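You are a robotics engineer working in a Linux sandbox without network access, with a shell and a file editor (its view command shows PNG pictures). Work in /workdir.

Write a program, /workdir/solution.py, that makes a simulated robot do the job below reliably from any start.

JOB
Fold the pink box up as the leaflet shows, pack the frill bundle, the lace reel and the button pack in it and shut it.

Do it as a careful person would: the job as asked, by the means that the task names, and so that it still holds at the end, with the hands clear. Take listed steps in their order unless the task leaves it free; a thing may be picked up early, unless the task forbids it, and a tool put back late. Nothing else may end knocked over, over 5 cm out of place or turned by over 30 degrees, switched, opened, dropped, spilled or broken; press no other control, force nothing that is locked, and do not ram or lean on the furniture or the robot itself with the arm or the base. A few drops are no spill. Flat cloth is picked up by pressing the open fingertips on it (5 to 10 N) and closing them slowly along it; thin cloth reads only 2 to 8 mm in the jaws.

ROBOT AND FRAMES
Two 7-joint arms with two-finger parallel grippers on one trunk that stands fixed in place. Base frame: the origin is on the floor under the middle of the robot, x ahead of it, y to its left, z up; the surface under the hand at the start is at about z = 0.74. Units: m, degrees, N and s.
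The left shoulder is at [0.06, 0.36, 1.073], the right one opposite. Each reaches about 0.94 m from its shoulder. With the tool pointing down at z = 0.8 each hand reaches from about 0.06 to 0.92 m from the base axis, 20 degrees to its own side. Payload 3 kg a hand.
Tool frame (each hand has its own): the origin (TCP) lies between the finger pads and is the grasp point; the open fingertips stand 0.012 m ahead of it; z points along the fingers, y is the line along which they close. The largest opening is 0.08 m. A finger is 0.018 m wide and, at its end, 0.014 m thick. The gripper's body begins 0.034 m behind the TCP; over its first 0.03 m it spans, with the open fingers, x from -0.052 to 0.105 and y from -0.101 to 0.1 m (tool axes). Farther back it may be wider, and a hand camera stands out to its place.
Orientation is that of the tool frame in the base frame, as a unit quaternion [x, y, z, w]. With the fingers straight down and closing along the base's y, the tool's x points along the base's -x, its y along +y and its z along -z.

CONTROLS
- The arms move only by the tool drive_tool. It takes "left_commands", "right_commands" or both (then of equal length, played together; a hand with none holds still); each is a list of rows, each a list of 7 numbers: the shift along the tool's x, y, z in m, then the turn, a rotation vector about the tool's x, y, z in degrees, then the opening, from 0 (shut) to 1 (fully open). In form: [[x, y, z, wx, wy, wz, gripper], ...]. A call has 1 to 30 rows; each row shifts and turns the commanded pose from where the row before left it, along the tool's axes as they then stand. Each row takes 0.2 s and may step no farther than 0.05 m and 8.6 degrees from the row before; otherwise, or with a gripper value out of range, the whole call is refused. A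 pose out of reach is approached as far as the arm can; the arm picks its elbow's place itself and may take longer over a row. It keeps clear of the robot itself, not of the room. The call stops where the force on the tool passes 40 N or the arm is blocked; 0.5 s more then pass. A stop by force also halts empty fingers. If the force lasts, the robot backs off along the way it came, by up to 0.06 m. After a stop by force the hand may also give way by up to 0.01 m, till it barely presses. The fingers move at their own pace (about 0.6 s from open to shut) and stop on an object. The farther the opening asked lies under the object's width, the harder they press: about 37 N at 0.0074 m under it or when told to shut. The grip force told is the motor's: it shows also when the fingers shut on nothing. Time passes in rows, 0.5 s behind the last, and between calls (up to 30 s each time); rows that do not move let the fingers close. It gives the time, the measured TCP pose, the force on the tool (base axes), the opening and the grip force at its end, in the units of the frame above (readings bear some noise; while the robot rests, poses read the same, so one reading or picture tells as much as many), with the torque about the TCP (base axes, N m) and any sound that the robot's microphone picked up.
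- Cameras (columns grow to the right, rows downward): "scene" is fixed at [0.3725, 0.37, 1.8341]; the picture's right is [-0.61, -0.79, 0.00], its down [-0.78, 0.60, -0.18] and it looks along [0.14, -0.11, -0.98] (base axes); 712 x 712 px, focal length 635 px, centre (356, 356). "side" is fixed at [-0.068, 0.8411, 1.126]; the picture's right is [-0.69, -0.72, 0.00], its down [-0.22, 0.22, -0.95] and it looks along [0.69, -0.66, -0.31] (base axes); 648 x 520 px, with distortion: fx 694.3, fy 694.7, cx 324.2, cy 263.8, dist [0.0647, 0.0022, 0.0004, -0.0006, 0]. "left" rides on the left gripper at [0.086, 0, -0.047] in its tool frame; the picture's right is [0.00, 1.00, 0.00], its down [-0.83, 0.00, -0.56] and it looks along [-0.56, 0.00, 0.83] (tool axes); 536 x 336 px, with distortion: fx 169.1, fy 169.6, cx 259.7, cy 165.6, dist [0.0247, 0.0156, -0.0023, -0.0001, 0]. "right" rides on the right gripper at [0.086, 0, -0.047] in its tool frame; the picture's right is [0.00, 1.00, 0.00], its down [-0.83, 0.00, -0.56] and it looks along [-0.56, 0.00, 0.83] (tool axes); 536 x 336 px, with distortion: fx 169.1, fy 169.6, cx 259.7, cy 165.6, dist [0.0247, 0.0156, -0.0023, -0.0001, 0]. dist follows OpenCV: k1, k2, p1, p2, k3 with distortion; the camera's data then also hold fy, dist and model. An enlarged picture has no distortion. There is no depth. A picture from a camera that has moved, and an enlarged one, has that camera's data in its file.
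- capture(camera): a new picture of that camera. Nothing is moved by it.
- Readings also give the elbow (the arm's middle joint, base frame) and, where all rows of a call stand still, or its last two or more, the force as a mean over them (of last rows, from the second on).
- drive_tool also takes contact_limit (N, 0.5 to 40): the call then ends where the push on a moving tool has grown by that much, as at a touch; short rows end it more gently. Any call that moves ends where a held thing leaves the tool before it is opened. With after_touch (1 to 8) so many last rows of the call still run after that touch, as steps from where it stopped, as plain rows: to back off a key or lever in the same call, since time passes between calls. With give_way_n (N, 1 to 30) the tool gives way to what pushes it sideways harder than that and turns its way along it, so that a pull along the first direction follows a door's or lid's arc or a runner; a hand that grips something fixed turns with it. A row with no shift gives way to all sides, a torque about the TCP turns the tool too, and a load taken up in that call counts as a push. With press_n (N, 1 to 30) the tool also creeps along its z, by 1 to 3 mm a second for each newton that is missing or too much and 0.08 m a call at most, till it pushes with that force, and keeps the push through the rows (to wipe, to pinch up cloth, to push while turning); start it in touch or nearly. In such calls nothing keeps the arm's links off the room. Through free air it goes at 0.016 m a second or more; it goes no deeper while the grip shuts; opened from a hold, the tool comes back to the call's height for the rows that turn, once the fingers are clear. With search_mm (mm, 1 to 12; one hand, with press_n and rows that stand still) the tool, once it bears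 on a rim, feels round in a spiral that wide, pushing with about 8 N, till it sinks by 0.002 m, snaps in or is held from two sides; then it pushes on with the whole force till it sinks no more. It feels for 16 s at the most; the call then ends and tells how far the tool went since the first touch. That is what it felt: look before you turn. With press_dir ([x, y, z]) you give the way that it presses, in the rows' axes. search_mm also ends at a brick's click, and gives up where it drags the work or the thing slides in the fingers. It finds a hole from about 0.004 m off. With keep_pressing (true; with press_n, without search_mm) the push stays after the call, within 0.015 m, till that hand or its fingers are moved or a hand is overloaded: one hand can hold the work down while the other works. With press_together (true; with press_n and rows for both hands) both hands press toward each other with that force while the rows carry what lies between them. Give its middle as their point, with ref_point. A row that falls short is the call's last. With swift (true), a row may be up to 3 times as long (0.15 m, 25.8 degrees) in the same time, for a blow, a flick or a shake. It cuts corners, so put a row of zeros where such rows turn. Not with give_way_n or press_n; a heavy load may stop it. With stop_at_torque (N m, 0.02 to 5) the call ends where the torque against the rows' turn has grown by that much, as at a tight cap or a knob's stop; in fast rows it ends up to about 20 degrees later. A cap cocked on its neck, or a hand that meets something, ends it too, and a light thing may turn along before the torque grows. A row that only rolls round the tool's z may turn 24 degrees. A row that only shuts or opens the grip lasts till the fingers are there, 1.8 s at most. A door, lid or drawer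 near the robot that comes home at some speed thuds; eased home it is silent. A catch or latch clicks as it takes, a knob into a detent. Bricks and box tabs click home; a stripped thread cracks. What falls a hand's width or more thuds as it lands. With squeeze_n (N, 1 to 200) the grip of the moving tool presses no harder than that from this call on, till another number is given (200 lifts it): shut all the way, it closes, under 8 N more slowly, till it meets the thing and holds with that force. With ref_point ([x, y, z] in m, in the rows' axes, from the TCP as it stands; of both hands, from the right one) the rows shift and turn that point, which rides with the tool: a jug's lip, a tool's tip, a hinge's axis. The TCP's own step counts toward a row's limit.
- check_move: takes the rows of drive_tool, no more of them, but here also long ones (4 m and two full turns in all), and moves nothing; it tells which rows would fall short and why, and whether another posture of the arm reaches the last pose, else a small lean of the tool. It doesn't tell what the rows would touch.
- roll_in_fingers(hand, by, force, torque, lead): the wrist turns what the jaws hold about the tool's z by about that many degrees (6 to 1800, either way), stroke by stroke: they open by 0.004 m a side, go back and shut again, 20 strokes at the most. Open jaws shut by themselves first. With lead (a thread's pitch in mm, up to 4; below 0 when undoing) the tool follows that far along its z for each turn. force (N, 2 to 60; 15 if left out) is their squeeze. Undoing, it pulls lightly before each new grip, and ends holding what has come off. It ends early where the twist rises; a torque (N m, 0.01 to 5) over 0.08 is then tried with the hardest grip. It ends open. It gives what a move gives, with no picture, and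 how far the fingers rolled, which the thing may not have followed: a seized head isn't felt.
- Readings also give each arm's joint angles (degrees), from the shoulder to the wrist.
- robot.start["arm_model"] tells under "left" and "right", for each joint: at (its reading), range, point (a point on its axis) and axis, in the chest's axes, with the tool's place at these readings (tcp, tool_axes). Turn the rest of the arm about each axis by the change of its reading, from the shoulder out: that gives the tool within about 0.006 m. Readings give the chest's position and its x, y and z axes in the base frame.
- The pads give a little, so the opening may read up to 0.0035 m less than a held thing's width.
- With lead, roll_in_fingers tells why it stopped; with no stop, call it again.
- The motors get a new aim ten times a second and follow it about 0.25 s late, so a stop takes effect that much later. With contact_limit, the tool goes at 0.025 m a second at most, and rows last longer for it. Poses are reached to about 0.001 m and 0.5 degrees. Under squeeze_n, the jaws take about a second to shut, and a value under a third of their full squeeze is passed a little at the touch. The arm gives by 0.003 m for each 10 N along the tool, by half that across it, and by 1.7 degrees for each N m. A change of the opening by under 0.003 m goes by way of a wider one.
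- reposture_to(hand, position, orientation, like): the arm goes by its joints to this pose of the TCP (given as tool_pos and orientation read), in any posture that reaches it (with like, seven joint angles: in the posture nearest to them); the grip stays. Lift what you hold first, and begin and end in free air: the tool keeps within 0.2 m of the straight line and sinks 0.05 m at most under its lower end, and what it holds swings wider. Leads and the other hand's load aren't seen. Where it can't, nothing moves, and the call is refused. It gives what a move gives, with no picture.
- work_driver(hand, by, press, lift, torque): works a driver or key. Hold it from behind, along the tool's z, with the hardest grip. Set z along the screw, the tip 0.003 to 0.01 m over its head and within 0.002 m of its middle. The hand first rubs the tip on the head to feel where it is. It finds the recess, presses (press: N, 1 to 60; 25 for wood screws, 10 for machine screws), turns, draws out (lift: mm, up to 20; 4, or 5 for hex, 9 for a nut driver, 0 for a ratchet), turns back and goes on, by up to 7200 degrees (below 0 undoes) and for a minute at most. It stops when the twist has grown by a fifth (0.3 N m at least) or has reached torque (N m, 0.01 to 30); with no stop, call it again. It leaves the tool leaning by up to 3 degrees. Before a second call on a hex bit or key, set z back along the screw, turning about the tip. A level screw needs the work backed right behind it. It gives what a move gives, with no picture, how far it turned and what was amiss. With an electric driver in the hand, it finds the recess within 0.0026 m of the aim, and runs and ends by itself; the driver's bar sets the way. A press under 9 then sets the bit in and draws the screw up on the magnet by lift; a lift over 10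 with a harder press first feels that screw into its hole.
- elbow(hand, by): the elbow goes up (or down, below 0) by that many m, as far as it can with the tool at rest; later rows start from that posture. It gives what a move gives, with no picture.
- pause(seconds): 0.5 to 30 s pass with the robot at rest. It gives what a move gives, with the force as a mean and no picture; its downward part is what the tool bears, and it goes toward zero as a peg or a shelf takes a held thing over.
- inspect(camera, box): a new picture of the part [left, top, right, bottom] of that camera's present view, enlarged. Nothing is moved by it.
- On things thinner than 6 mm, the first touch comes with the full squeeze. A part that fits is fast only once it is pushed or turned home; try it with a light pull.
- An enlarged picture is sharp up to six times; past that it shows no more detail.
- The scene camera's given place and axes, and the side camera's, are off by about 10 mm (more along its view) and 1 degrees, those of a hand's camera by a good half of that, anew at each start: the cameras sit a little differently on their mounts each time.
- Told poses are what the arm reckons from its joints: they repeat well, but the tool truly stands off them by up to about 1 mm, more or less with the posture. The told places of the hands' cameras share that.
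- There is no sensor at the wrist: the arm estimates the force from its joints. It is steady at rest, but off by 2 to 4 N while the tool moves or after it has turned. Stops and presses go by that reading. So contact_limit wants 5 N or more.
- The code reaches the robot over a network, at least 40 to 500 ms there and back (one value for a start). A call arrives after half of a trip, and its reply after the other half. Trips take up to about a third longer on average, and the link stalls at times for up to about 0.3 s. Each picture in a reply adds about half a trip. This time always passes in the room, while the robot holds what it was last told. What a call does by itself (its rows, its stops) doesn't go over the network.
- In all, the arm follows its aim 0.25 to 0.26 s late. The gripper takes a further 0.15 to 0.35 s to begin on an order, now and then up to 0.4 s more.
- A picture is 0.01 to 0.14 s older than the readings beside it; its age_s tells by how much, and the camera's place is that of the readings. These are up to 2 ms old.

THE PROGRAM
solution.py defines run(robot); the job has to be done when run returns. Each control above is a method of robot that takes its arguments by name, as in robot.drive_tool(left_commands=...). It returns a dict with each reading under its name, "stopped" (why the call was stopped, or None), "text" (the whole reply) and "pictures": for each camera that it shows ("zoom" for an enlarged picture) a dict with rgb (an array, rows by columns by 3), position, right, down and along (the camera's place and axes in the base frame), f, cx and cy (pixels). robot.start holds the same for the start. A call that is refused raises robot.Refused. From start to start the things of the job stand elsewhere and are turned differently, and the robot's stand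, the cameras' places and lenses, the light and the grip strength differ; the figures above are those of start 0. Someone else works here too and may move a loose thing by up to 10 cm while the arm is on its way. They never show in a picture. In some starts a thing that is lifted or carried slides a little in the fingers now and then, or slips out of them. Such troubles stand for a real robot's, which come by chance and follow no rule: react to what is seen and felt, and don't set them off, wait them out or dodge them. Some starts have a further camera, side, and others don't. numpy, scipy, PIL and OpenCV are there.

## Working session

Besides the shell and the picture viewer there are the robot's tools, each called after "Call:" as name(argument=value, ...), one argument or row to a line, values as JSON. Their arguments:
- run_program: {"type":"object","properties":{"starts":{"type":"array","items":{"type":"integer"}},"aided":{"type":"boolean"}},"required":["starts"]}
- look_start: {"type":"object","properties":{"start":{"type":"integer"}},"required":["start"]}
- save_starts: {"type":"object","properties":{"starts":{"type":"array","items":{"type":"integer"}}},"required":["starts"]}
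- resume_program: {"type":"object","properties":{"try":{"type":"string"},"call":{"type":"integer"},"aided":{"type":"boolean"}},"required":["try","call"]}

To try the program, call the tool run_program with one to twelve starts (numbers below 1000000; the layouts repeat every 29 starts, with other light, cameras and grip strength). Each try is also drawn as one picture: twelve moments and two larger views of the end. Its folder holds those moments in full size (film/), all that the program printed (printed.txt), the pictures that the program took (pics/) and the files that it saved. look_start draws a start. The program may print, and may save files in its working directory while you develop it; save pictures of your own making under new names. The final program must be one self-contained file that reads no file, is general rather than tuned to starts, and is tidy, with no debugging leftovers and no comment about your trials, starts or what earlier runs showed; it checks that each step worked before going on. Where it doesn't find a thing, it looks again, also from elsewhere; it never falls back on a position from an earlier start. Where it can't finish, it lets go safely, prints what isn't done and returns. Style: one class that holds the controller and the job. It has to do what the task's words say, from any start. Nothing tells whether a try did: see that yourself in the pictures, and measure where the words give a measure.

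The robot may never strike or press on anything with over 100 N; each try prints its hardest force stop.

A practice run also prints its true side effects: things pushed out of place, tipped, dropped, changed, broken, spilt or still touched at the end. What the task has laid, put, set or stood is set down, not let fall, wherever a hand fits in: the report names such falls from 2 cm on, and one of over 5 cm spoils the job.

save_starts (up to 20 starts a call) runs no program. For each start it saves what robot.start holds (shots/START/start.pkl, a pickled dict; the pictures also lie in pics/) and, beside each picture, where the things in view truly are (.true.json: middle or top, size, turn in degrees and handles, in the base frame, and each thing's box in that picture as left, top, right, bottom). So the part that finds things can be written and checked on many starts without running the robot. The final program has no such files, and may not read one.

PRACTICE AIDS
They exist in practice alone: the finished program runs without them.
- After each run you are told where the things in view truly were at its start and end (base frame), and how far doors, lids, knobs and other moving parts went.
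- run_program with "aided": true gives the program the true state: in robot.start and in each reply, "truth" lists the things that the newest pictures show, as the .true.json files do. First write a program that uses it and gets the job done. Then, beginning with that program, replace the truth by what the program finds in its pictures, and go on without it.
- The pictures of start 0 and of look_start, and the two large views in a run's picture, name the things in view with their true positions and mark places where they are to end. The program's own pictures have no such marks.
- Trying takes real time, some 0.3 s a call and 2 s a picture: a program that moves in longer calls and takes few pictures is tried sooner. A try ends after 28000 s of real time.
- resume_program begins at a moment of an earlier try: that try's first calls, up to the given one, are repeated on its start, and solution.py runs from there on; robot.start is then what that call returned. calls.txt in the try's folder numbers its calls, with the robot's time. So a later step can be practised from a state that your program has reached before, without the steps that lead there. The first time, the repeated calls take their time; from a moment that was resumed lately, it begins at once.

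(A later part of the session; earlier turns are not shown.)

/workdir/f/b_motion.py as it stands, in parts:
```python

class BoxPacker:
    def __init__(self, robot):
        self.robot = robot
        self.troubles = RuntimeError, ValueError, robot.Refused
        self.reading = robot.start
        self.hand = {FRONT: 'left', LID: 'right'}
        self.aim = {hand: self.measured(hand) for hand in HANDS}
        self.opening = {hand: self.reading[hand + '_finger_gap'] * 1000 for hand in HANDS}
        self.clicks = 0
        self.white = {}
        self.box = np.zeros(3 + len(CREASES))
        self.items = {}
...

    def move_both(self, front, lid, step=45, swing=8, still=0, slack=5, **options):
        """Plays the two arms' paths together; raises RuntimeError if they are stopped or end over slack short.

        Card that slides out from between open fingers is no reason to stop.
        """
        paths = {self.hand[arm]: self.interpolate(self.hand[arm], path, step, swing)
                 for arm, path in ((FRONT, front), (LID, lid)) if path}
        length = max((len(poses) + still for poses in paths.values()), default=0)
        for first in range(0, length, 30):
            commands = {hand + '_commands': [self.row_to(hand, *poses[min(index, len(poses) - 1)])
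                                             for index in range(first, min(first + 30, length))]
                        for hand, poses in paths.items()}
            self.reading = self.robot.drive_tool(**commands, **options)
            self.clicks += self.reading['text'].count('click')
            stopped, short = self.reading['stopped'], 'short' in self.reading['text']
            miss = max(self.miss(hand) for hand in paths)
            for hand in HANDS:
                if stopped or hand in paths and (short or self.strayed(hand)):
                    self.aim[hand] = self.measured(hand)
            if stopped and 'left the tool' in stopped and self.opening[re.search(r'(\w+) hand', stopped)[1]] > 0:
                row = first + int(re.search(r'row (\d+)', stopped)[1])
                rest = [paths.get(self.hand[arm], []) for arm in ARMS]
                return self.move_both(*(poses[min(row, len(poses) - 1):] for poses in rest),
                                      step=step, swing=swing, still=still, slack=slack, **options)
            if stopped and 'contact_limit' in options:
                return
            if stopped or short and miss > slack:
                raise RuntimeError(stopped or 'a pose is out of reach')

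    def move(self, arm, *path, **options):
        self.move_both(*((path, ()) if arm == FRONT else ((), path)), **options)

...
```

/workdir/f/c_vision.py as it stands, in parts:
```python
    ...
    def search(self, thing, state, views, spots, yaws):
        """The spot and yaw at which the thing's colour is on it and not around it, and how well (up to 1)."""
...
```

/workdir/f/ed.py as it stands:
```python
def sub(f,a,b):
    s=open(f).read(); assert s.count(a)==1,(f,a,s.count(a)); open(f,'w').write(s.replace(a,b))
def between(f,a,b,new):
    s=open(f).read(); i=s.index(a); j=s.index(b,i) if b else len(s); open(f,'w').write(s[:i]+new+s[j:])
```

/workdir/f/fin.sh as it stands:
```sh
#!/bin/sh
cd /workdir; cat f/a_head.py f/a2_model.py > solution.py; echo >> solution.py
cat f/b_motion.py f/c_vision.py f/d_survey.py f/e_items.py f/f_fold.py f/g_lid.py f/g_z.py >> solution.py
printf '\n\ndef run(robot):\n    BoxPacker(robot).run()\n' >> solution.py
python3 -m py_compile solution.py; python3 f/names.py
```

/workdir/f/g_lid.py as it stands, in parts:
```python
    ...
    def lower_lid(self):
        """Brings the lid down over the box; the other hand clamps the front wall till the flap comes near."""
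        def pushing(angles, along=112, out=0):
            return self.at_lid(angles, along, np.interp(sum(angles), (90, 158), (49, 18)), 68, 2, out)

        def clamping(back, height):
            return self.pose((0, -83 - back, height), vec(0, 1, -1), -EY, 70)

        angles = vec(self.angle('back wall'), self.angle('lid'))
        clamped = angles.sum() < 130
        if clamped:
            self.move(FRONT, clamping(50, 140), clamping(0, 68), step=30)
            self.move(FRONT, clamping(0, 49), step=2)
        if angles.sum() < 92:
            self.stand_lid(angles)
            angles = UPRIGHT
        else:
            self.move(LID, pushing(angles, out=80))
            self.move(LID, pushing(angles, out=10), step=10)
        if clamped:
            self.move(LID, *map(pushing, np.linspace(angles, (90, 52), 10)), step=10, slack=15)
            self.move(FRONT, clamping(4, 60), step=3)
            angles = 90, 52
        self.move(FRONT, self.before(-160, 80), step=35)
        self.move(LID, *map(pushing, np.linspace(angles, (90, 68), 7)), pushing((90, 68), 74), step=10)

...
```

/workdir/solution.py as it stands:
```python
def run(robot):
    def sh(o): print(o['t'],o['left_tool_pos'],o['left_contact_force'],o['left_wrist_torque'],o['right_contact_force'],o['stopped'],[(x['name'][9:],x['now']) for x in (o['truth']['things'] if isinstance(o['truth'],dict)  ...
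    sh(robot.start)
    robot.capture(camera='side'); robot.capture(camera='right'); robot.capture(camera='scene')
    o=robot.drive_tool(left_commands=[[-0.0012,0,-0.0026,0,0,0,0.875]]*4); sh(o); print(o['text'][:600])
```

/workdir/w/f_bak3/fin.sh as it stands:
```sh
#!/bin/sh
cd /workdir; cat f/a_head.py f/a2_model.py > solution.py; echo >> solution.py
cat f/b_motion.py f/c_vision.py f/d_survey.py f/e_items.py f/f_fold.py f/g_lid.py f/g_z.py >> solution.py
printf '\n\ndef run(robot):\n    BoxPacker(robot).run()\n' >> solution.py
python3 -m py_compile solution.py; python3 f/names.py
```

Call:
resume_program(
  try="117_start84",
  call=496,
  aided=true,
)

```text
start 84: the program ran to its end; ended at 998 s after 4 calls; force stops 1, the hardest at 40 N; side effects: box lid is still touched; picture: runs/118_start84/film.png
truly, at the start (base frame, m): pink box middle [0.462, 0.058, 0.741], turned -169.0 degrees; frill bundle middle [0.602, 0.29, 0.75], turned -176.0 degrees; pink box inside top [0.463, 0.056, 0.743], turned -169.0 degrees; lace reel middle [0.659, -0.253, 0.75], turned -88.0 degrees; button pack middle [0.457, -0.342, 0.75], turned -90.0 degrees; pink box left front ear middle [0.568, 0.188, 0.741], turned to -0.0 degrees (shut 90.0, open 0.0); pink box front wall middle [0.442, 0.164, 0.741], turned to -0.0 degrees (shut 90.0, open 0.0); pink box wall top middle [0.436, 0.194, 0.741], turned to -0.0 degrees (shut 90.0, open 0.0); pink box inner wall middle [0.431, 0.223, 0.741], turned to -0.0 degrees (shut 90.0, open 0.0); pink box lid flap middle [0.521, -0.246, 0.741], turned to 0.0 degrees (shut 90.0, open 0.0); pink box left side middle [0.588, 0.082, 0.741], turned to 0.0 degrees (shut 90.0, open 0.0); pink box left lid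 wing middle [0.618, -0.131, 0.741], turned to 0.0 degrees (shut 90.0, open 0.0); pink box lid middle [0.502, -0.149, 0.741], turned to 0.0 degrees (shut 90.0, open 0.0); pink box right front ear middle [0.317, 0.14, 0.741], turned to -0.0 degrees (shut 90.0, open 0.0); pink box left back ear middle [0.608, -0.024, 0.741], turned to 0.0 degrees (shut 90.0, open 0.0); pink box right side middle [0.337, 0.034, 0.741], turned to 0.0 degrees (shut 90.0, open 0.0)
truly, at the end (base frame, m): pink box middle [0.48, 0.03, 0.741], turned -180.0 degrees; frill bundle middle [0.513, 0.047, 0.753], turned 1.0 degrees; pink box inside top [0.48, 0.028, 0.743], turned -180.0 degrees; lace reel middle [0.516, -0.014, 0.753], turned -147.0 degrees; button pack middle [0.43, -0.002, 0.753], turned 90.0 degrees; pink box wall top middle [0.48, 0.108, 0.795], turned to 80.9 degrees (shut 90.0, open 0.0); pink box lid middle [0.48, 0.009, 0.842], turned to 50.9 degrees (shut 90.0, open 0.0); pink box front wall middle [0.48, 0.112, 0.768], turned to 89.5 degrees (shut 90.0, open 0.0); pink box inner wall middle [0.48, 0.105, 0.77], turned to 98.2 degrees (shut 90.0, open 0.0); pink box lid flap middle [0.48, 0.089, 0.881], turned to 61.9 degrees (shut 90.0, open 0.0); pink box right front ear middle [0.407, 0.108, 0.769], turned to 89.6 degrees (shut 90.0, open 0.0); pink box left front ear middle [0.552, 0.109, 0.768], turned to 89.6 degrees (shut 90.0, open 0.0); pink box back wall middle [0.48, -0.052, 0.768], turned to 90.5 degrees (shut 90.0, open 0.0); pink box left lid wing middle [0.577, 0.024, 0.828], turned to 88.6 degrees (shut 90.0, open 0.0); pink box left back ear middle [0.552, -0.048, 0.768], turned to 90.0 degrees (shut 90.0, open 0.0); pink box right lid wing middle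 [0.382, 0.024, 0.829], turned to 87.2 degrees (shut 90.0, open 0.0)
truly, parts that move: pink box left front ear turns from 90 (shut) to 0 (open) degrees: -0 at the start, -27.2 to 143.7 on the way, 89.6 at the end; pink box front wall turns from 90 (shut) to 0 (open) degrees: -0 at the start, -0 to 90.5 on the way, 89.5 at the end; pink box wall top turns from 90 (shut) to 0 (open) degrees: -0 at the start, -0 to 98.1 on the way, 80.9 at the end; pink box inner wall turns from 90 (shut) to 0 (open) degrees: -0 at the start, -0 to 108.6 on the way, 98.2 at the end; pink box lid flap turns from 90 (shut) to 0 (open) degrees: 0 at the start, -0.6 to 107.2 on the way, 61.9 at the end; pink box left side turns from 90 (shut) to 0 (open) degrees: 0 at the start, 0 to 146.1 on the way, 89.8 at the end; pink box left lid wing turns from 90 (shut) to 0 (open) degrees: 0 at the start, 0 to 150.9 on the way, 88.6 at the end; pink box lid turns from 90 (shut) to 0 (open) degrees: 0 at the start, -0.8 to 51.1 on the way, 50.9 at the end
995.1 [0.4804, 0.1219, 0.8011] [-1.6, 5.0, 14.5] [0.26, -0.1, -0.17] [1.3, -1.3, 0.4] None [('lid', 51.1), ('lid flap', 61.9)]
997.6 [0.4795, 0.1241, 0.8082] [0.8, -1.3, -0.4] [0.21, -0.26, -0.01] [0.0, -0.3, 1.4] None [('lid', 50.9), ('lid flap', 61.9)]
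t: 997.6
left_tool_pos: [0.4795, 0.1241, 0.8082]
left_orientation: [0.653, 0.654, -0.269, 0.271]
left_contact_force: [0.8, -1.3, -0.4]
left_wrist_torque: [0.21, -0.26, -0.01]
left_finger_gap: 0.0698
left_finger_force: 0.0
left_joint angles: [16.9, 20.9, 4.1, 138.6, 88.5, 39.8, -150.3]
left_elbow: [0.24, 0.2991, 1.3389]
right_tool_pos: [0.4899, -0.0138, 0.8557]
right_orientation: [-0.001, 0.976, 0.219, 0.0]
right_contact_force: [0.0, -0.3, 1.4]
right_wrist_torque: [0.0, -0.06, 0.19]
right_finger_gap: 0.0675
right_finger_force: 0.0
right_joint angles: [14.9, 20.2, 23.7, 133.2, 44.3, 17.6, -5.2]
```

```bash
cd /workdir/f; cat > e.py <<'E'
from ed import *
sub('b_motion.py',"still=0, slack=5, **options):","still=0, slack=5, again=0, **options):")
sub('b_motion.py',"""        Card that slides out from between open fingers is no reason to stop.
""","""        Card that slides out from between open fingers is no reason to stop, and a move that takes a load
        off may go on after as many stops as again allows.
""")
sub('b_motion.py',"""            if stopped and 'left the tool' in stopped and self.opening[re.search(r'(\\w+) hand', stopped)[1]] > 0:
""","""            slid = stopped and 'left the tool' in stopped and self.opening[re.search(r'(\\w+) hand', stopped)[1]] > 0
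            if slid or stopped and again:
""")
sub('b_motion.py',"""                return self.move_both(*(poses[min(row, len(poses) - 1):] for poses in rest),
                                      step=step, swing=swing, still=still, slack=slack, **options)""","""                return self.move_both(*(poses[min(row, len(poses) - 1):] for poses in rest), step=step, swing=swing,
                                      still=still, slack=slack, again=max(again - 1, 0), **options)""")
sub('g_lid.py',"clamping(4, 60), step=3)","clamping(8, 60), step=4, again=2)")
sub('g_lid.py',"self.move(FRONT, clamping(0, 49), step=2)","self.move(FRONT, clamping(0, 50), step=2)")
E
python3 e.py; cat a2_model.py d_survey.py e_items.py
```

```text
def on_lid(back, lid, along, out=0):
    """Y and Z of the place along the lid from its crease and out from its middle plane, at these creases' angles."""
    return vec(81.5, HALF_CARD) + 53.2 * heading(back) + along * heading(back + lid) + out * underside(back + lid)


def mirrored(half):
    return half + [(-x, y) for x, y in reversed(half)]


def oblong(length, width):
    return mirrored([(length / 2, -width / 2), (length / 2, width / 2)])


def blank_panels():
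    """Each panel of the flat blank: its parent, a point on its crease, the way out from there, its outline."""
    panels = {
        'base': (None, (0, 0), (0, 0), mirrored([(101.5, -81.5), (101.5, 81.5)])),
        'front wall': ('base', (0, -81.5), (0, -1), mirrored([(103, -134.5), (103, -81.5)])),
        'wall top': ('front wall', (0, -134.5), (0, -1), mirrored([(99, -141.3), (99, -134.5)])),
        'inner wall': ('wall top', (0, -141.3), (0, -1), mirrored(
            [(38, -194), (39, -197), (72.5, -197), (73.5, -194), (95.7, -194), (99, -141.3)])),
        'back wall': ('base', (0, 81.5), (0, 1), mirrored([(101.2, 81.5), (101.2, 134.7)])),
        'lid': ('back wall', (0, 134.7), (0, 1), mirrored([(98, 134.7), (98, 287.7)])),
        'flap': ('lid', (0, 287.7), (0, 1), mirrored([(92.6, 287.7), (80.6, 332)])),
    }
    wing = [(97.2, 141), (106.7, 142.7), (113.7, 147.5), (125, 158.7), (133.7, 172.5),
            (142.5, 189.7), (142.5, 262.5), (97.2, 281)]
    wall = [(101.5, -79.6), (154.7, -79.6), (154.7, 77), (101.5, 77)]
    ear = [(105, 78.3), (105, 138.5), (142.9, 138.5), (152.9, 118.5), (152.9, 78.3)]
    for side in (FAR, NEAR):
        panels['side', side] = 'base', (side * 101.5, 0), (side, 0), vec(*wall) * (side, 1)
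        panels['wing', side] = 'lid', (side * 97.2, 0), (side, 0), vec(*wing) * (side, 1)
        for end in (FRONT, LID):
            panels['ear', side, end] = ('side', side), (0, end * 78.3), (0, end), vec(*ear) * (side, end) - (0, 1.3)
    return panels


def spaced(outline, spacing):
    """Points along a closed outline, its corners among them."""
    corners = vec(*outline)
    return np.vstack([np.linspace(start, end, int(np.linalg.norm(end - start) / spacing) + 1, endpoint=False)
                      for start, end in zip(corners, np.roll(corners, -1, axis=0))])


BOX = 'pink box'
PANELS = blank_panels()
PANEL_RIMS = [spaced(panel[3], 6) for panel in PANELS.values()]
CREASES = list(PANELS)[1:]
CREASE_AXES = np.cross([(*PANELS[name][2], 0) for name in CREASES], EZ)
# Panels that come in pairs: X of the crease, width, and Y of the place where the fingers work on them.
PAIRS = {'side': (101.5, 53.0, 0), 'wing': (97.2, 45.3, 224)}
# The table that the blank needs while it is slid and while it is folded.
BLANK_AREA = mirrored([(125, -235), (170, -150), (170, 150), (155, 290), (110, 370)])
WORK_AREA = mirrored([(150, -300), (210, -230), (250, -40), (250, 200), (190, 315)])

# The items' length and width, their outlines at two heights, and their X, Y and yaw in the box.
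ITEMS = {'frill bundle': (100, 52), 'lace reel': (52, 52), 'button pack': (80, 40)}
RING = [(26 * cos(angle), 26 * sin(angle)) for angle in range(0, 360, 15)]
ITEM_RIMS = {
    'frill bundle': {10: oblong(84, 52), 20: oblong(76, 44)},
    'lace reel': {0: RING, 20: RING},
    'button pack': {0: oblong(80, 40), 20: oblong(80, 40)},
}
PACKED = {'frill bundle': (-31, -17, 0), 'lace reel': (-36, 43, 90), 'button pack': (49, 30, 90)}
ITEM_HEIGHT = 20.0
GRASP_HEIGHT = 9.0

# The left shoulder, and the distances from it between which the fingers can grasp straight down.
SHOULDER = (60, 360)
NEAREST, FARTHEST = 325, 735

# A hand camera's place in its tool frame.
HAND_CAMERA = vec(86, 0, -47)

# How far a camera may sit off its told mount, and a flat blank off its rough fit.
MOUNT_SPREAD = vec(6, 6, 6, 0.6, 0.6, 0.6)
FLAT_SPREAD = vec(30, 30, 10, *[0.01] * len(CREASES))

# The table as a grid of cells, in the base frame.
CELL = 5
MAP = np.stack(np.meshgrid(range(200, 900, CELL), range(-750, 750, CELL), [TABLE], indexing='ij'), axis=-1)[:, :, 0]

    # ---------------------------------------------------------------- the table

    def aloft(self, arm, x=420, y=450):
        """The path to a pose high over the arm's own side of the table."""
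        return self.lifted(arm, 230) + [tool_pose(vec(x, y * self.side_of(arm), TABLE + 290), -EZ - EX / 4, -EX, 80)]

    def overview(self, *place):
        self.move_pair(lambda arm: self.aloft(arm, *place), still=3)
        return [self.take(hand) for hand in HANDS]

    def side_of(self, arm):
        return 1 if self.hand[arm] == 'left' else -1

    def locate_blank(self):
        """Finds the flat blank and which end its lid is at. Returns the views taken."""
        spots = MAP[20:-20:5, 60:-60:5, :2].reshape(-1, 2)
        views = self.overview() + [self.take('scene')]
        rough, _ = self.search(BOX, np.zeros_like(self.box), views, spots, range(0, 360, 12))
        middle = rough[:2] + 70 * heading(rough[2] + 90)
        for back, apart, height, outward in ((40, 190, 230, 0), (0, 170, 200, 90)):
            x = np.clip(middle[0], 470, 600) - back
            self.move_pair(lambda arm: [self.hover((x, middle[1] + apart * self.side_of(arm)),
                                                   180 - outward * self.side_of(arm), height)], still=3)
            views += [self.take(hand) for hand in HANDS]
        fits = []
        for yaw in (rough[2], rough[2] + 180):
            near = self.spots_around(middle - 70 * heading(yaw + 90), 42, 7)
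            state, _ = self.search(BOX, rough, views[3:], near, yaw + np.arange(-12, 13, 3))
            fits.append(self.fit(BOX, state, FLAT_SPREAD, views[3:], reaches=(14, 10, 7, 5)))
        self.box, _ = self.fit(BOX, max(fits, key=lambda found: found[1])[0], FLAT_SPREAD, views[3:], HANDS)
        self.hand = dict(zip(ARMS, HANDS if cos(self.box[2]) < 0 else HANDS[::-1]))
        self.set_frame(self.box[:3])
        return views

    def survey(self):
        """Finds the flat blank, and from several views of it how the cameras truly sit. Returns the high views."""
        for mount in self.mounts.values():
            mount[:] = 0
        views = self.locate_blank()
        close = views[3:]
        if self.borne_out(BOX, self.box, close) < 0.6:
            raise RuntimeError('the flat box was not found')
        for reach, height, outward in ((210, 70, 90), (200, 110, -55)):
            self.move_pair(lambda arm: [self.hover(self.origin + self.axes @ vec(0, 70 + arm * reach, 0),
                                                   180 - outward * self.side_of(arm), height)], still=3)
            close += [self.take(hand) for hand in HANDS]
        self.box, _ = self.fit(BOX, self.box, FLAT_SPREAD, close, HANDS, (9, 6, 4, 3, 3, 3))
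        if min(self.borne_out(BOX, self.box, [view]) for view in close) < 0.35:
            raise RuntimeError('the views of the flat box disagree')
        self.fit(BOX, self.box, FLAT_SPREAD / 1e4, views[2:3], ['scene'], (25, 18, 12, 9, 6, 4, 3))
        self.set_frame(self.box[:3])
        return views

    def footprint(self, outline, place, margin=0):
        """The cells of the table's map that an outline at (x, y, yaw) covers."""
        corners = vec(*outline) @ turn(EZ * place[2])[:2, :2].T + place[:2]
        cells = np.zeros(MAP.shape[:2], np.uint8)
        cv2.fillPoly(cells, [np.round((corners - MAP[0, 0, :2])[:, ::-1] / CELL).astype(np.int32)], 1)
        return self.clearance(cells > 0) <= margin

    @staticmethod
    def clearance(blocked):
        return np.minimum(cv2.distanceTransform((~blocked).astype(np.uint8), cv2.DIST_L2, 5), 1000) * CELL

    def item_cells(self, name, margin=0):
        return self.footprint(RING if name == 'lace reel' else oblong(*ITEMS[name]), self.items[name], margin)

    def seek(self, name, views=()):
        """Finds an item anywhere on the table: in the views if it shows there, else from one place after another."""
        spots = MAP[::2, ::2][self.table[::2, ::2], :2]
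        found = self.find_item(name, views, spots) if views else None
        for place in ((420, 450), (480, 170), (540, 400), (400, 200)):
            if found is None:
                found = self.find_item(name, self.overview(*place), spots)
        if found is None:
            raise RuntimeError(f'the {name} was not found')
        self.items[name] = found

    def seek_items(self, views):
        for name in ITEMS:
            self.seek(name, views)

    def from_above(self, view):
        pixels = self.project(view, MAP)
        return np.log([self.sample(view['rgb'][..., channel], pixels) for channel in range(3)])

    def map_table(self, views):
        """Finds the table by the tape along its edge, the items on it, and the cells where nothing else lies."""
        tape, bare = np.zeros((2, *MAP.shape[:2]), bool)
        for view in views:
            red, green, blue = colour = self.from_above(view)
            sharp = self.steepness(view, MAP) > 0.59
            even = np.hypot(*np.gradient(green)) < 0.035
            tape |= sharp & (green - blue > 0.35) & (np.abs(red - green) < 0.2) & (green > -0.4)
            grey = (np.ptp(colour, axis=0) < 0.16) & (green > -0.6)
            bare |= ndimage.binary_opening(sharp & even & grey, np.ones((5, 5)))
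        row = tape.sum(axis=1).argmax()
        if tape[row].sum() * CELL < 400:
            raise RuntimeError("the table's edge was not made out")
        ends = np.percentile(MAP[row, tape[row], 1], (1, 99))
        self.edge = MAP[row, 0, 0] - 20
        self.table = (MAP[..., 0] > self.edge + 20) & (MAP[..., 1] > ends[0] - 110) & (MAP[..., 1] < ends[1] + 110)
        self.seek_items([view for view in views if view['camera'] in HANDS])
        bare |= np.any([self.footprint(panel[3], self.box, 15) for panel in PANELS.values()], axis=0)
        bare |= np.any([self.item_cells(name, 12) for name in ITEMS], axis=0) | (MAP[..., 0] < self.edge + 45)
        parts, _ = ndimage.label(bare & self.table)
        self.bare = ndimage.binary_closing(parts == np.bincount(parts[parts > 0]).argmax(), iterations=2)

    # ---------------------------------------------------------------- carrying the items

    @staticmethod
    def hover(place, camera, height, gap=None, lean=(0, 0)):
        """Fingertips over a place on the table, the hand camera toward a heading; they lean that way and across it."""
        level = lean[0] * heading(camera) + lean[1] * heading(camera + 90)
        tip = vec(place[0], place[1], TABLE + height)
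        return tool_pose(tip, vec(*np.radians(level), -1), vec(*heading(camera), 0), gap)

    def arm_for(self, name):
        return FRONT if self.items[name][1] * self.side_of(FRONT) > 0 else LID

    def easy_heading(self, arm, camera):
        """Of a heading for the hand camera and its opposite, the one that suits the arm's wrist."""
        easy = 170 if self.hand[arm] == 'left' else 220
        return easy + wrap(camera - easy, 180)

    def others(self, name):
        return np.any([self.item_cells(other) for other in ITEMS if other != name], axis=0)

    def grasp_heading(self, name):
        """Where the hand camera is to point so that the jaws close across the item with room for the fingers."""
        place, (length, width) = self.items[name], ITEMS[name]
        if length != width:
            return self.easy_heading(self.arm_for(name), place[2])
        room = np.minimum(self.clearance(self.others(name)), self.clearance(~self.bare & self.table) + 5)
        fingers = oblong(2 * HALF_PAD, 110)
        return max((self.easy_heading(self.arm_for(name), camera) for camera in (180, 210, 150, 240, 120, 270)),
                   key=lambda camera: room[self.footprint(fingers, (*place[:2], camera))].min(initial=15))

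    def grasp_lean(self, name, camera):
        """How the fingers have to lean for an item that is very near the shoulder or very far from it."""
        inward = vec(*SHOULDER) * (1, self.side_of(self.arm_for(name))) - self.items[name][:2]
        distance = np.linalg.norm(inward)
        lean = np.interp(distance, (240, NEAREST - 1, NEAREST, FARTHEST, FARTHEST + 1, 810), (25, 5, 0, 0, -5, -20))
        return np.clip(lean * vec(heading(camera), heading(camera + 90)) @ inward / distance, (-25, -8), (25, 8))

    def close_in(self, name):
        """Brings the open fingers just over an item, looking again on the way down, and follows it if it moves."""
        height = 130
        for _ in range(10):
            arm, place, camera = self.arm_for(name), self.items[name], self.grasp_heading(name)
            pose = self.hover(place, camera, height, 80, self.grasp_lean(name, camera))
            self.move(arm, *self.lifted(arm, height), pose, still=3, step=40, slack=40)
            found = self.find_item(name, [self.take(self.hand[arm])], self.spots_around(place, height, 7))
            if found is None and height == 130:
                self.seek(name)
                continue
            steady = found is not None and np.linalg.norm(found[:2] - place[:2]) < (20 if height == 130 else 8)
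            if found is not None:
                self.items[name] = found
            if steady and height < 130 and arm == self.arm_for(name):
                return arm
            height = 62 if steady and arm == self.arm_for(name) else 130
        raise RuntimeError(f'the {name} does not lie where it is seen')

    def pick(self, name):
        """Takes an item in the nearer hand and lifts it a little; returns the arm."""
        arm, width = self.close_in(name), ITEMS[name][1]
        place, camera = self.items[name], self.grasp_heading(name)
        self.lean = self.grasp_lean(name, camera)
        self.move(arm, self.shifted(arm, gap=min(80, width + 26)), self.holding(place, camera, 60))
        self.move(arm, self.holding(place, camera, GRASP_HEIGHT), contact_limit=8)
        if self.tip(arm)[2] > GRASP_HEIGHT + 5:
            raise RuntimeError(f'a finger came down on the {name}')
        self.grip(arm, width - 14, width + 5, squeeze_n=25)
        self.held = arm, name, place, camera
        self.move(arm, self.holding(place, camera, 42), step=15, slack=15)
        self.check_hold(arm, name)
        return arm

    def holding(self, place, camera, height):
        """The hand over a place, leaning as it did for its last grasp."""
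        return self.hover(place, camera, height, lean=self.lean)

    def check_hold(self, arm, name):
        if self.gap(arm) < ITEMS[name][1] - 16:
            raise RuntimeError(f'the {name} slipped from the fingers')

    def set_down(self, arm, name, place, camera, floor=0):
        """Lowers the held item till it rests on a floor that high, and lets go of it."""
        self.check_hold(arm, name)
        self.move(arm, self.holding(place, camera, floor + GRASP_HEIGHT - 1), contact_limit=8)
        if self.tip(arm)[2] > floor + GRASP_HEIGHT + 11:
            raise RuntimeError(f'the {name} met something as it was lowered')
        self.items[name], self.held = vec(place[0], place[1], camera), None
        self.move(arm, self.shifted(arm, gap=self.gap(arm) + 9), still=3, squeeze_n=200)
        self.move(arm, self.holding(place, camera, 130), step=15, still=3, slack=40)

    def put_back(self):
        """Sets an item that is still in the fingers down where it was taken from."""
        arm, name, place, camera = self.held
        self.check_hold(arm, name)
        height = max(self.tip(arm)[2], 42 if self.tip(arm)[2] < 50 else 80)
        self.move(arm, *self.lifted(arm, height), self.holding(place, camera, height), step=25, swing=6)
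        self.set_down(arm, name, place, camera)

    def free_spot(self, name, zone):
        """The x, y and yaw, outside the zone and on the item's side, that is near and has the most room."""
        side, (length, width) = np.sign(self.items[name][1]), ITEMS[name]
        others = self.others(name)
        reach = np.linalg.norm(MAP[..., :2] - (SHOULDER[0], side * SHOULDER[1]), axis=2)
        distance = np.linalg.norm(MAP[..., :2] - self.items[name][:2], axis=2)
        best = np.inf, None
        for yaw, order in ((0, 1), (90, -1)):
            def lack(blocked, wanted, fingers=0):
                size = np.round(vec(length, width + 2 * fingers)[::order] / CELL).astype(int)
                return np.maximum(wanted - ndimage.minimum_filter(self.clearance(blocked), size), 0)

            cost = (distance + 20 * lack(zone, 20) + 300 * lack(zone, 5)
                    + 8 * lack(others, 50) + 1000 * lack(others, 5, 25) + 1000 * lack(~self.bare, 10, 25)
                    + 3 * lack(~self.bare, 60) + 4 * np.maximum(np.abs(reach - 500) - 130, 0)
                    + 1e5 * ((MAP[..., 1] * side < 0) | (reach < NEAREST + 20) | (reach > FARTHEST - 20)))
            if cost.min() < best[0]:
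                best = cost.min(), vec(*MAP.reshape(-1, 3)[cost.argmin(), :2], yaw)
        return best[1]

    def set_aside(self, arm, name, zone):
        """Sets the held item down outside the zone."""
        spot = self.free_spot(name, zone)
        camera = self.easy_heading(arm, spot[2])
        self.move(arm, self.holding(spot, camera, 42), step=25, swing=6)
        self.set_down(arm, name, spot, camera)
```

```bash
cd /workdir; python3 - <<'E'
s=open('f/a_head.py').read()
s=s.replace('class BoxPacker:\n','class BoxPacker:\n    """The controller of both arms, what it knows of the box and the items, and the steps of the job."""\n\n')
open('f/a_head.py','w').write(s)
E
f/fin.sh; wc solution.py; awk 'length>124' solution.py | wc -l; grep -n "print(\|open(\|pickle" solution.py; cp solution.py w/final_v1.py
```

```text
 1384  8827 73981 solution.py
0
375:                print(f'While drawing the hands back: {trouble}')
719:    def footprint(self, outline, place, margin=0):
731:        return self.footprint(RING if name == 'lace reel' else oblong(*ITEMS[name]), self.items[name], margin)
769:        bare |= np.any([self.footprint(panel[3], self.box, 15) for panel in PANELS.values()], axis=0)
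802:                   key=lambda camera: room[self.footprint(fingers, (*place[:2], camera))].min(initial=15))
910:        return self.footprint(vec(*WORK_AREA) * (1, self.side_of(FRONT)), (self.places['walls'][0], 0, 0))
916:            zone |= self.footprint(BLANK_AREA, self.place + part * (goal - self.place))
1199:        return self.footprint([self.in_box(x, y, 0)[:2] for x, y in mirrored([(97, -68), (97, 82)])], np.zeros(3))
1357:                print(f'Trying again, as {trouble}.')
1366:                print(f'Nothing was put back, as {trouble}.')
1378:                print(f'Stopped, as {trouble}. Not done: {left}.')
1380:        print('The box is folded, packed and shut.')
```

Call:
run_program(
  starts=[1000,1001,1002,1003,1004,1005,1015,1016,1017,1018],
)

```text
start 1000: the program ran to its end; ended at 948 s after 451 calls; force stops 1, the hardest at 40 N; side effects: none; picture: runs/119_start1000/film.png
truly, at the start (base frame, m): pink box middle [0.583, 0.102, 0.741], turned 167.0 degrees; frill bundle middle [0.549, 0.468, 0.75], turned 12.0 degrees; pink box inside top [0.583, 0.1, 0.743], turned 167.0 degrees; lace reel middle [0.625, -0.324, 0.75], turned 126.0 degrees; button pack middle [0.593, -0.42, 0.75], turned -153.0 degrees; pink box inner wall middle [0.62, 0.265, 0.741], turned to -0.0 degrees (shut 90.0, open 0.0); pink box wall top middle [0.614, 0.236, 0.741], turned to -0.0 degrees (shut 90.0, open 0.0); pink box front wall middle [0.607, 0.207, 0.741], turned to -0.0 degrees (shut 90.0, open 0.0); pink box lid flap middle [0.515, -0.2, 0.741], turned to 0.0 degrees (shut 90.0, open 0.0); pink box right front ear middle [0.482, 0.235, 0.741], turned to -0.0 degrees (shut 90.0, open 0.0); pink box left lid wing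 middle [0.65, -0.134, 0.741], turned to 0.0 degrees (shut 90.0, open 0.0); pink box left front ear middle [0.732, 0.178, 0.741], turned to -0.0 degrees (shut 90.0, open 0.0); pink box lid middle [0.536, -0.104, 0.741], turned to 0.0 degrees (shut 90.0, open 0.0); pink box right side middle [0.458, 0.13, 0.741], turned to 0.0 degrees (shut 90.0, open 0.0); box leaflet middle [0.863, -0.121, 0.873], turned -83.0 degrees; yellow t-shirt middle [0.772, -0.494, 0.748], its own corners (two of the hem, then the upper outer ends) [[0.838, -0.373, 0.742], [0.831, -0.374, 0.756], [0.909, -0.474, 0.749], [0.919, -0.485, 0.75]], the middle of its top edge [0.676, -0.396, 0.763], 32% lying open
truly, at the end (base frame, m): pink box middle [0.481, 0.034, 0.741], turned -179.0 degrees; frill bundle middle [0.512, 0.051, 0.753], turned -177.0 degrees; pink box inside top [0.481, 0.032, 0.743], turned -179.0 degrees; lace reel middle [0.518, -0.008, 0.753], turned 67.0 degrees; button pack middle [0.432, 0.003, 0.753], turned 90.0 degrees; pink box wall top middle [0.48, 0.112, 0.795], turned to 81.4 degrees (shut 90.0, open 0.0); pink box front wall middle [0.48, 0.116, 0.768], turned to 89.5 degrees (shut 90.0, open 0.0); pink box inner wall middle [0.48, 0.109, 0.769], turned to 97.7 degrees (shut 90.0, open 0.0); pink box lid flap middle [0.48, 0.105, 0.771], turned to 89.5 degrees (shut 90.0, open 0.0); pink box left front ear middle [0.553, 0.113, 0.768], turned to 89.6 degrees (shut 90.0, open 0.0); pink box right front ear middle [0.408, 0.112, 0.768], turned to 89.6 degrees (shut 90.0, open 0.0); pink box lid middle [0.481, 0.029, 0.794], turned to 90.7 degrees (shut 90.0, open 0.0); pink box left lid wing middle [0.578, 0.033, 0.773], turned to 89.4 degrees (shut 90.0,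 open 0.0); pink box right lid wing middle [0.383, 0.031, 0.773], turned to 88.0 degrees (shut 90.0, open 0.0); pink box left side middle [0.583, 0.035, 0.768], turned to 89.7 degrees (shut 90.0, open 0.0); pink box right side middle [0.379, 0.033, 0.768], turned to 89.3 degrees (shut 90.0, open 0.0)
truly, parts that move: pink box inner wall turns from 90 (shut) to 0 (open) degrees: -0 at the start, -0 to 109.7 on the way, 97.7 at the end; pink box wall top turns from 90 (shut) to 0 (open) degrees: -0 at the start, -0 to 98.1 on the way, 81.4 at the end; pink box front wall turns from 90 (shut) to 0 (open) degrees: -0 at the start, -0 to 90.5 on the way, 89.5 at the end; pink box lid flap turns from 90 (shut) to 0 (open) degrees: 0 at the start, -0.3 to 111.8 on the way, 89.5 at the end; pink box right front ear turns from 90 (shut) to 0 (open) degrees: -0 at the start, -19.7 to 143.7 on the way, 89.6 at the end; pink box left lid wing turns from 90 (shut) to 0 (open) degrees: 0 at the start, -0.1 to 152.2 on the way, 89.4 at the end; pink box left front ear turns from 90 (shut) to 0 (open) degrees: -0 at the start, -27.8 to 142.9 on the way, 89.6 at the end; pink box lid turns from 90 (shut) to 0 (open) degrees: 0 at the start, -1.8 to 90.7 on the way, 90.7 at the end
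Trying again, as stopped in row 7 (left hand): the force on the tool passed its limit at 40 N (the readings are from after the stop); the commanded pose is now the measured one.
The box is folded, packed and shut.

start 1001: the program ran to its end; ended at 1027 s after 461 calls; force stops 0; side effects: none; picture: runs/119_start1001/film.png
truly, at the start (base frame, m): pink box middle [0.461, -0.08, 0.741], turned 24.0 degrees; frill bundle middle [0.507, 0.34, 0.75], turned 96.0 degrees; pink box inside top [0.461, -0.078, 0.743], turned 24.0 degrees; lace reel middle [0.499, -0.544, 0.75], turned -15.0 degrees; button pack middle [0.4, -0.47, 0.75], turned -50.0 degrees; pink box right back ear middle [0.535, 0.071, 0.741], turned to 0.0 degrees (shut 90.0, open 0.0); pink box back wall middle [0.418, 0.019, 0.741], turned to -0.0 degrees (shut 90.0, open 0.0); pink box right lid wing middle [0.482, 0.164, 0.741], turned to 0.0 degrees (shut 90.0, open 0.0); pink box lid middle [0.376, 0.113, 0.741], turned to 0.0 degrees (shut 90.0, open 0.0); pink box right side middle [0.579, -0.028, 0.741], turned to 0.0 degrees (shut 90.0, open 0.0); pink box left back ear middle [0.301, -0.033, 0.741], turned to 0.0 degrees (shut 90.0, open 0.0); pink box lid flap middle [0.336, 0.204, 0.741], turned to 0.0 degrees (shut 90.0, open 0.0); yellow t-shirt middle [0.672, -0.544, 0.748], its own corners (two of the hem, then the upper outer ends) [[0.738, -0.423, 0.742], [0.731, -0.424, 0.756], [0.809, -0.524, 0.749], [0.819, -0.535, 0.75]], the middle of its top edge [0.576, -0.446, 0.763], 32% lying open; pink box left lid wing middle [0.267, 0.069, 0.741], turned to 0.0 degrees (shut 90.0, open 0.0); pink box inner wall middle [0.53, -0.233, 0.741], turned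 to -0.0 degrees (shut 90.0, open 0.0); pink box right front ear middle [0.622, -0.126, 0.741], turned to -0.0 degrees (shut 90.0, open 0.0)
truly, at the end (base frame, m): pink box middle [0.48, -0.034, 0.741], turned -1.0 degrees; frill bundle middle [0.51, -0.051, 0.753], turned -180.0 degrees; pink box inside top [0.48, -0.032, 0.743], turned -1.0 degrees; lace reel middle [0.518, 0.01, 0.753], turned 75.0 degrees; button pack middle [0.434, -0.002, 0.753], turned 89.0 degrees; pink box wall top middle [0.479, -0.113, 0.795], turned to 80.2 degrees (shut 90.0, open 0.0); pink box front wall middle [0.479, -0.116, 0.768], turned to 89.5 degrees (shut 90.0, open 0.0); pink box inner wall middle [0.479, -0.109, 0.77], turned to 98.9 degrees (shut 90.0, open 0.0); pink box lid flap middle [0.479, -0.105, 0.771], turned to 89.2 degrees (shut 90.0, open 0.0); pink box right front ear middle [0.551, -0.113, 0.768], turned to 89.6 degrees (shut 90.0, open 0.0); pink box left front ear middle [0.406, -0.112, 0.768], turned to 89.6 degrees (shut 90.0, open 0.0); pink box lid middle [0.48, -0.029, 0.794], turned to 91.0 degrees (shut 90.0, open 0.0); pink box right lid wing middle [0.578, -0.033, 0.773], turned to 88.3 degrees (shut 90.0, open 0.0); pink box left lid wing middle [0.382, -0.031, 0.773], turned to 88.0 degrees (shut 90.0, open 0.0); pink box right side middle [0.582, -0.035, 0.768], turned to 89.6 degrees (shut 90.0, open 0.0); pink box left side middle [0.378, -0.033, 0.768], turned to 89.3 degrees (shut 90.0, open 0.0)
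truly, parts that move: pink box right back ear turns from 90 (shut) to 0 (open) degrees: 0 at the start, -26.9 to 142 on the way, 89.6 at the end; pink box back wall turns from 90 (shut) to 0 (open) degrees: -0 at the start, -1.9 to 90.5 on the way, 89.7 at the end; pink box right lid wing turns from 90 (shut) to 0 (open) degrees: 0 at the start, -0.1 to 150.3 on the way, 88.3 at the end; pink box lid turns from 90 (shut) to 0 (open) degrees: 0 at the start, -2.1 to 91 on the way, 91 at the end; pink box right side turns from 90 (shut) to 0 (open) degrees: 0 at the start, 0 to 146 on the way, 89.6 at the end; pink box left back ear turns from 90 (shut) to 0 (open) degrees: 0 at the start, -19.9 to 141.7 on the way, 89.6 at the end; pink box lid flap turns from 90 (shut) to 0 (open) degrees: 0 at the start, -0.2 to 110.6 on the way, 89.2 at the end; pink box left lid wing turns from 90 (shut) to 0 (open) degrees: 0 at the start, -0.1 to 147.6 on the way, 88 at the end
Trying again, as stopped in row 10 (left hand): the held thing left the tool; the commanded pose is now the measured one.
Nothing was put back, as the frill bundle slipped from the fingers.
The box is folded, packed and shut.

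start 1002: the program ran to its end; ended at 935 s after 469 calls; force stops 0; side effects: none; picture: runs/119_start1002/film.png
truly, at the start (base frame, m): pink box middle [0.584, 0.206, 0.741], turned -171.0 degrees; frill bundle middle [0.424, 0.434, 0.75], turned -172.0 degrees; pink box inside top [0.584, 0.204, 0.743], turned -171.0 degrees; lace reel middle [0.445, -0.236, 0.75], turned -70.0 degrees; button pack middle [0.568, -0.343, 0.75], turned 8.0 degrees; pink box front wall middle [0.567, 0.313, 0.741], turned to -0.0 degrees (shut 90.0, open 0.0); pink box wall top middle [0.563, 0.342, 0.741], turned to -0.0 degrees (shut 90.0, open 0.0); pink box inner wall middle [0.558, 0.371, 0.741], turned to -0.0 degrees (shut 90.0, open 0.0); pink box lid flap middle [0.631, -0.1, 0.741], turned to 0.0 degrees (shut 90.0, open 0.0); pink box right front ear middle [0.441, 0.293, 0.741], turned to -0.0 degrees (shut 90.0, open 0.0); pink box right lid wing middle [0.501, -0.024, 0.741], turned to 0.0 degrees (shut 90.0, open 0.0); pink box right side middle [0.457, 0.186, 0.741], turned to 0.0 degrees (shut 90.0, open 0.0); pink box left front ear middle [0.694, 0.332, 0.741], turned to -0.0 degrees (shut 90.0, open 0.0); pink box lid middle [0.616, -0.003, 0.741], turned to 0.0 degrees (shut 90.0, open 0.0); pink box left side middle [0.711, 0.225, 0.741], turned to 0.0 degrees (shut 90.0, open 0.0); pink box back wall middle [0.6, 0.099, 0.741], turned to -0.0 degrees (shut 90.0, open 0.0)
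truly, at the end (base frame, m): pink box middle [0.481, 0.032, 0.741], turned -180.0 degrees; frill bundle middle [0.515, 0.049, 0.753], turned 1.0 degrees; pink box inside top [0.481, 0.03, 0.743], turned -180.0 degrees; lace reel middle [0.516, -0.013, 0.753], turned -159.0 degrees; button pack middle [0.431, -0.001, 0.753], turned -89.0 degrees; pink box wall top middle [0.481, 0.11, 0.795], turned to 80.5 degrees (shut 90.0, open 0.0); pink box front wall middle [0.481, 0.114, 0.768], turned to 89.5 degrees (shut 90.0, open 0.0); pink box inner wall middle [0.481, 0.107, 0.77], turned to 98.6 degrees (shut 90.0, open 0.0); pink box lid flap middle [0.481, 0.103, 0.77], turned to 89.3 degrees (shut 90.0, open 0.0); pink box right front ear middle [0.408, 0.11, 0.768], turned to 89.6 degrees (shut 90.0, open 0.0); pink box left front ear middle [0.553, 0.111, 0.768], turned to 89.6 degrees (shut 90.0, open 0.0); pink box lid middle [0.481, 0.027, 0.793], turned to 90.9 degrees (shut 90.0, open 0.0); pink box right lid wing middle [0.384, 0.029, 0.773], turned to 88.0 degrees (shut 90.0, open 0.0); pink box left lid wing middle [0.579, 0.03, 0.773], turned to 89.2 degrees (shut 90.0, open 0.0); pink box right side middle [0.379, 0.031, 0.768], turned to 89.3 degrees (shut 90.0, open 0.0); pink box left side middle [0.583, 0.032, 0.768], turned to 89.6 degrees (shut 90.0, open 0.0)
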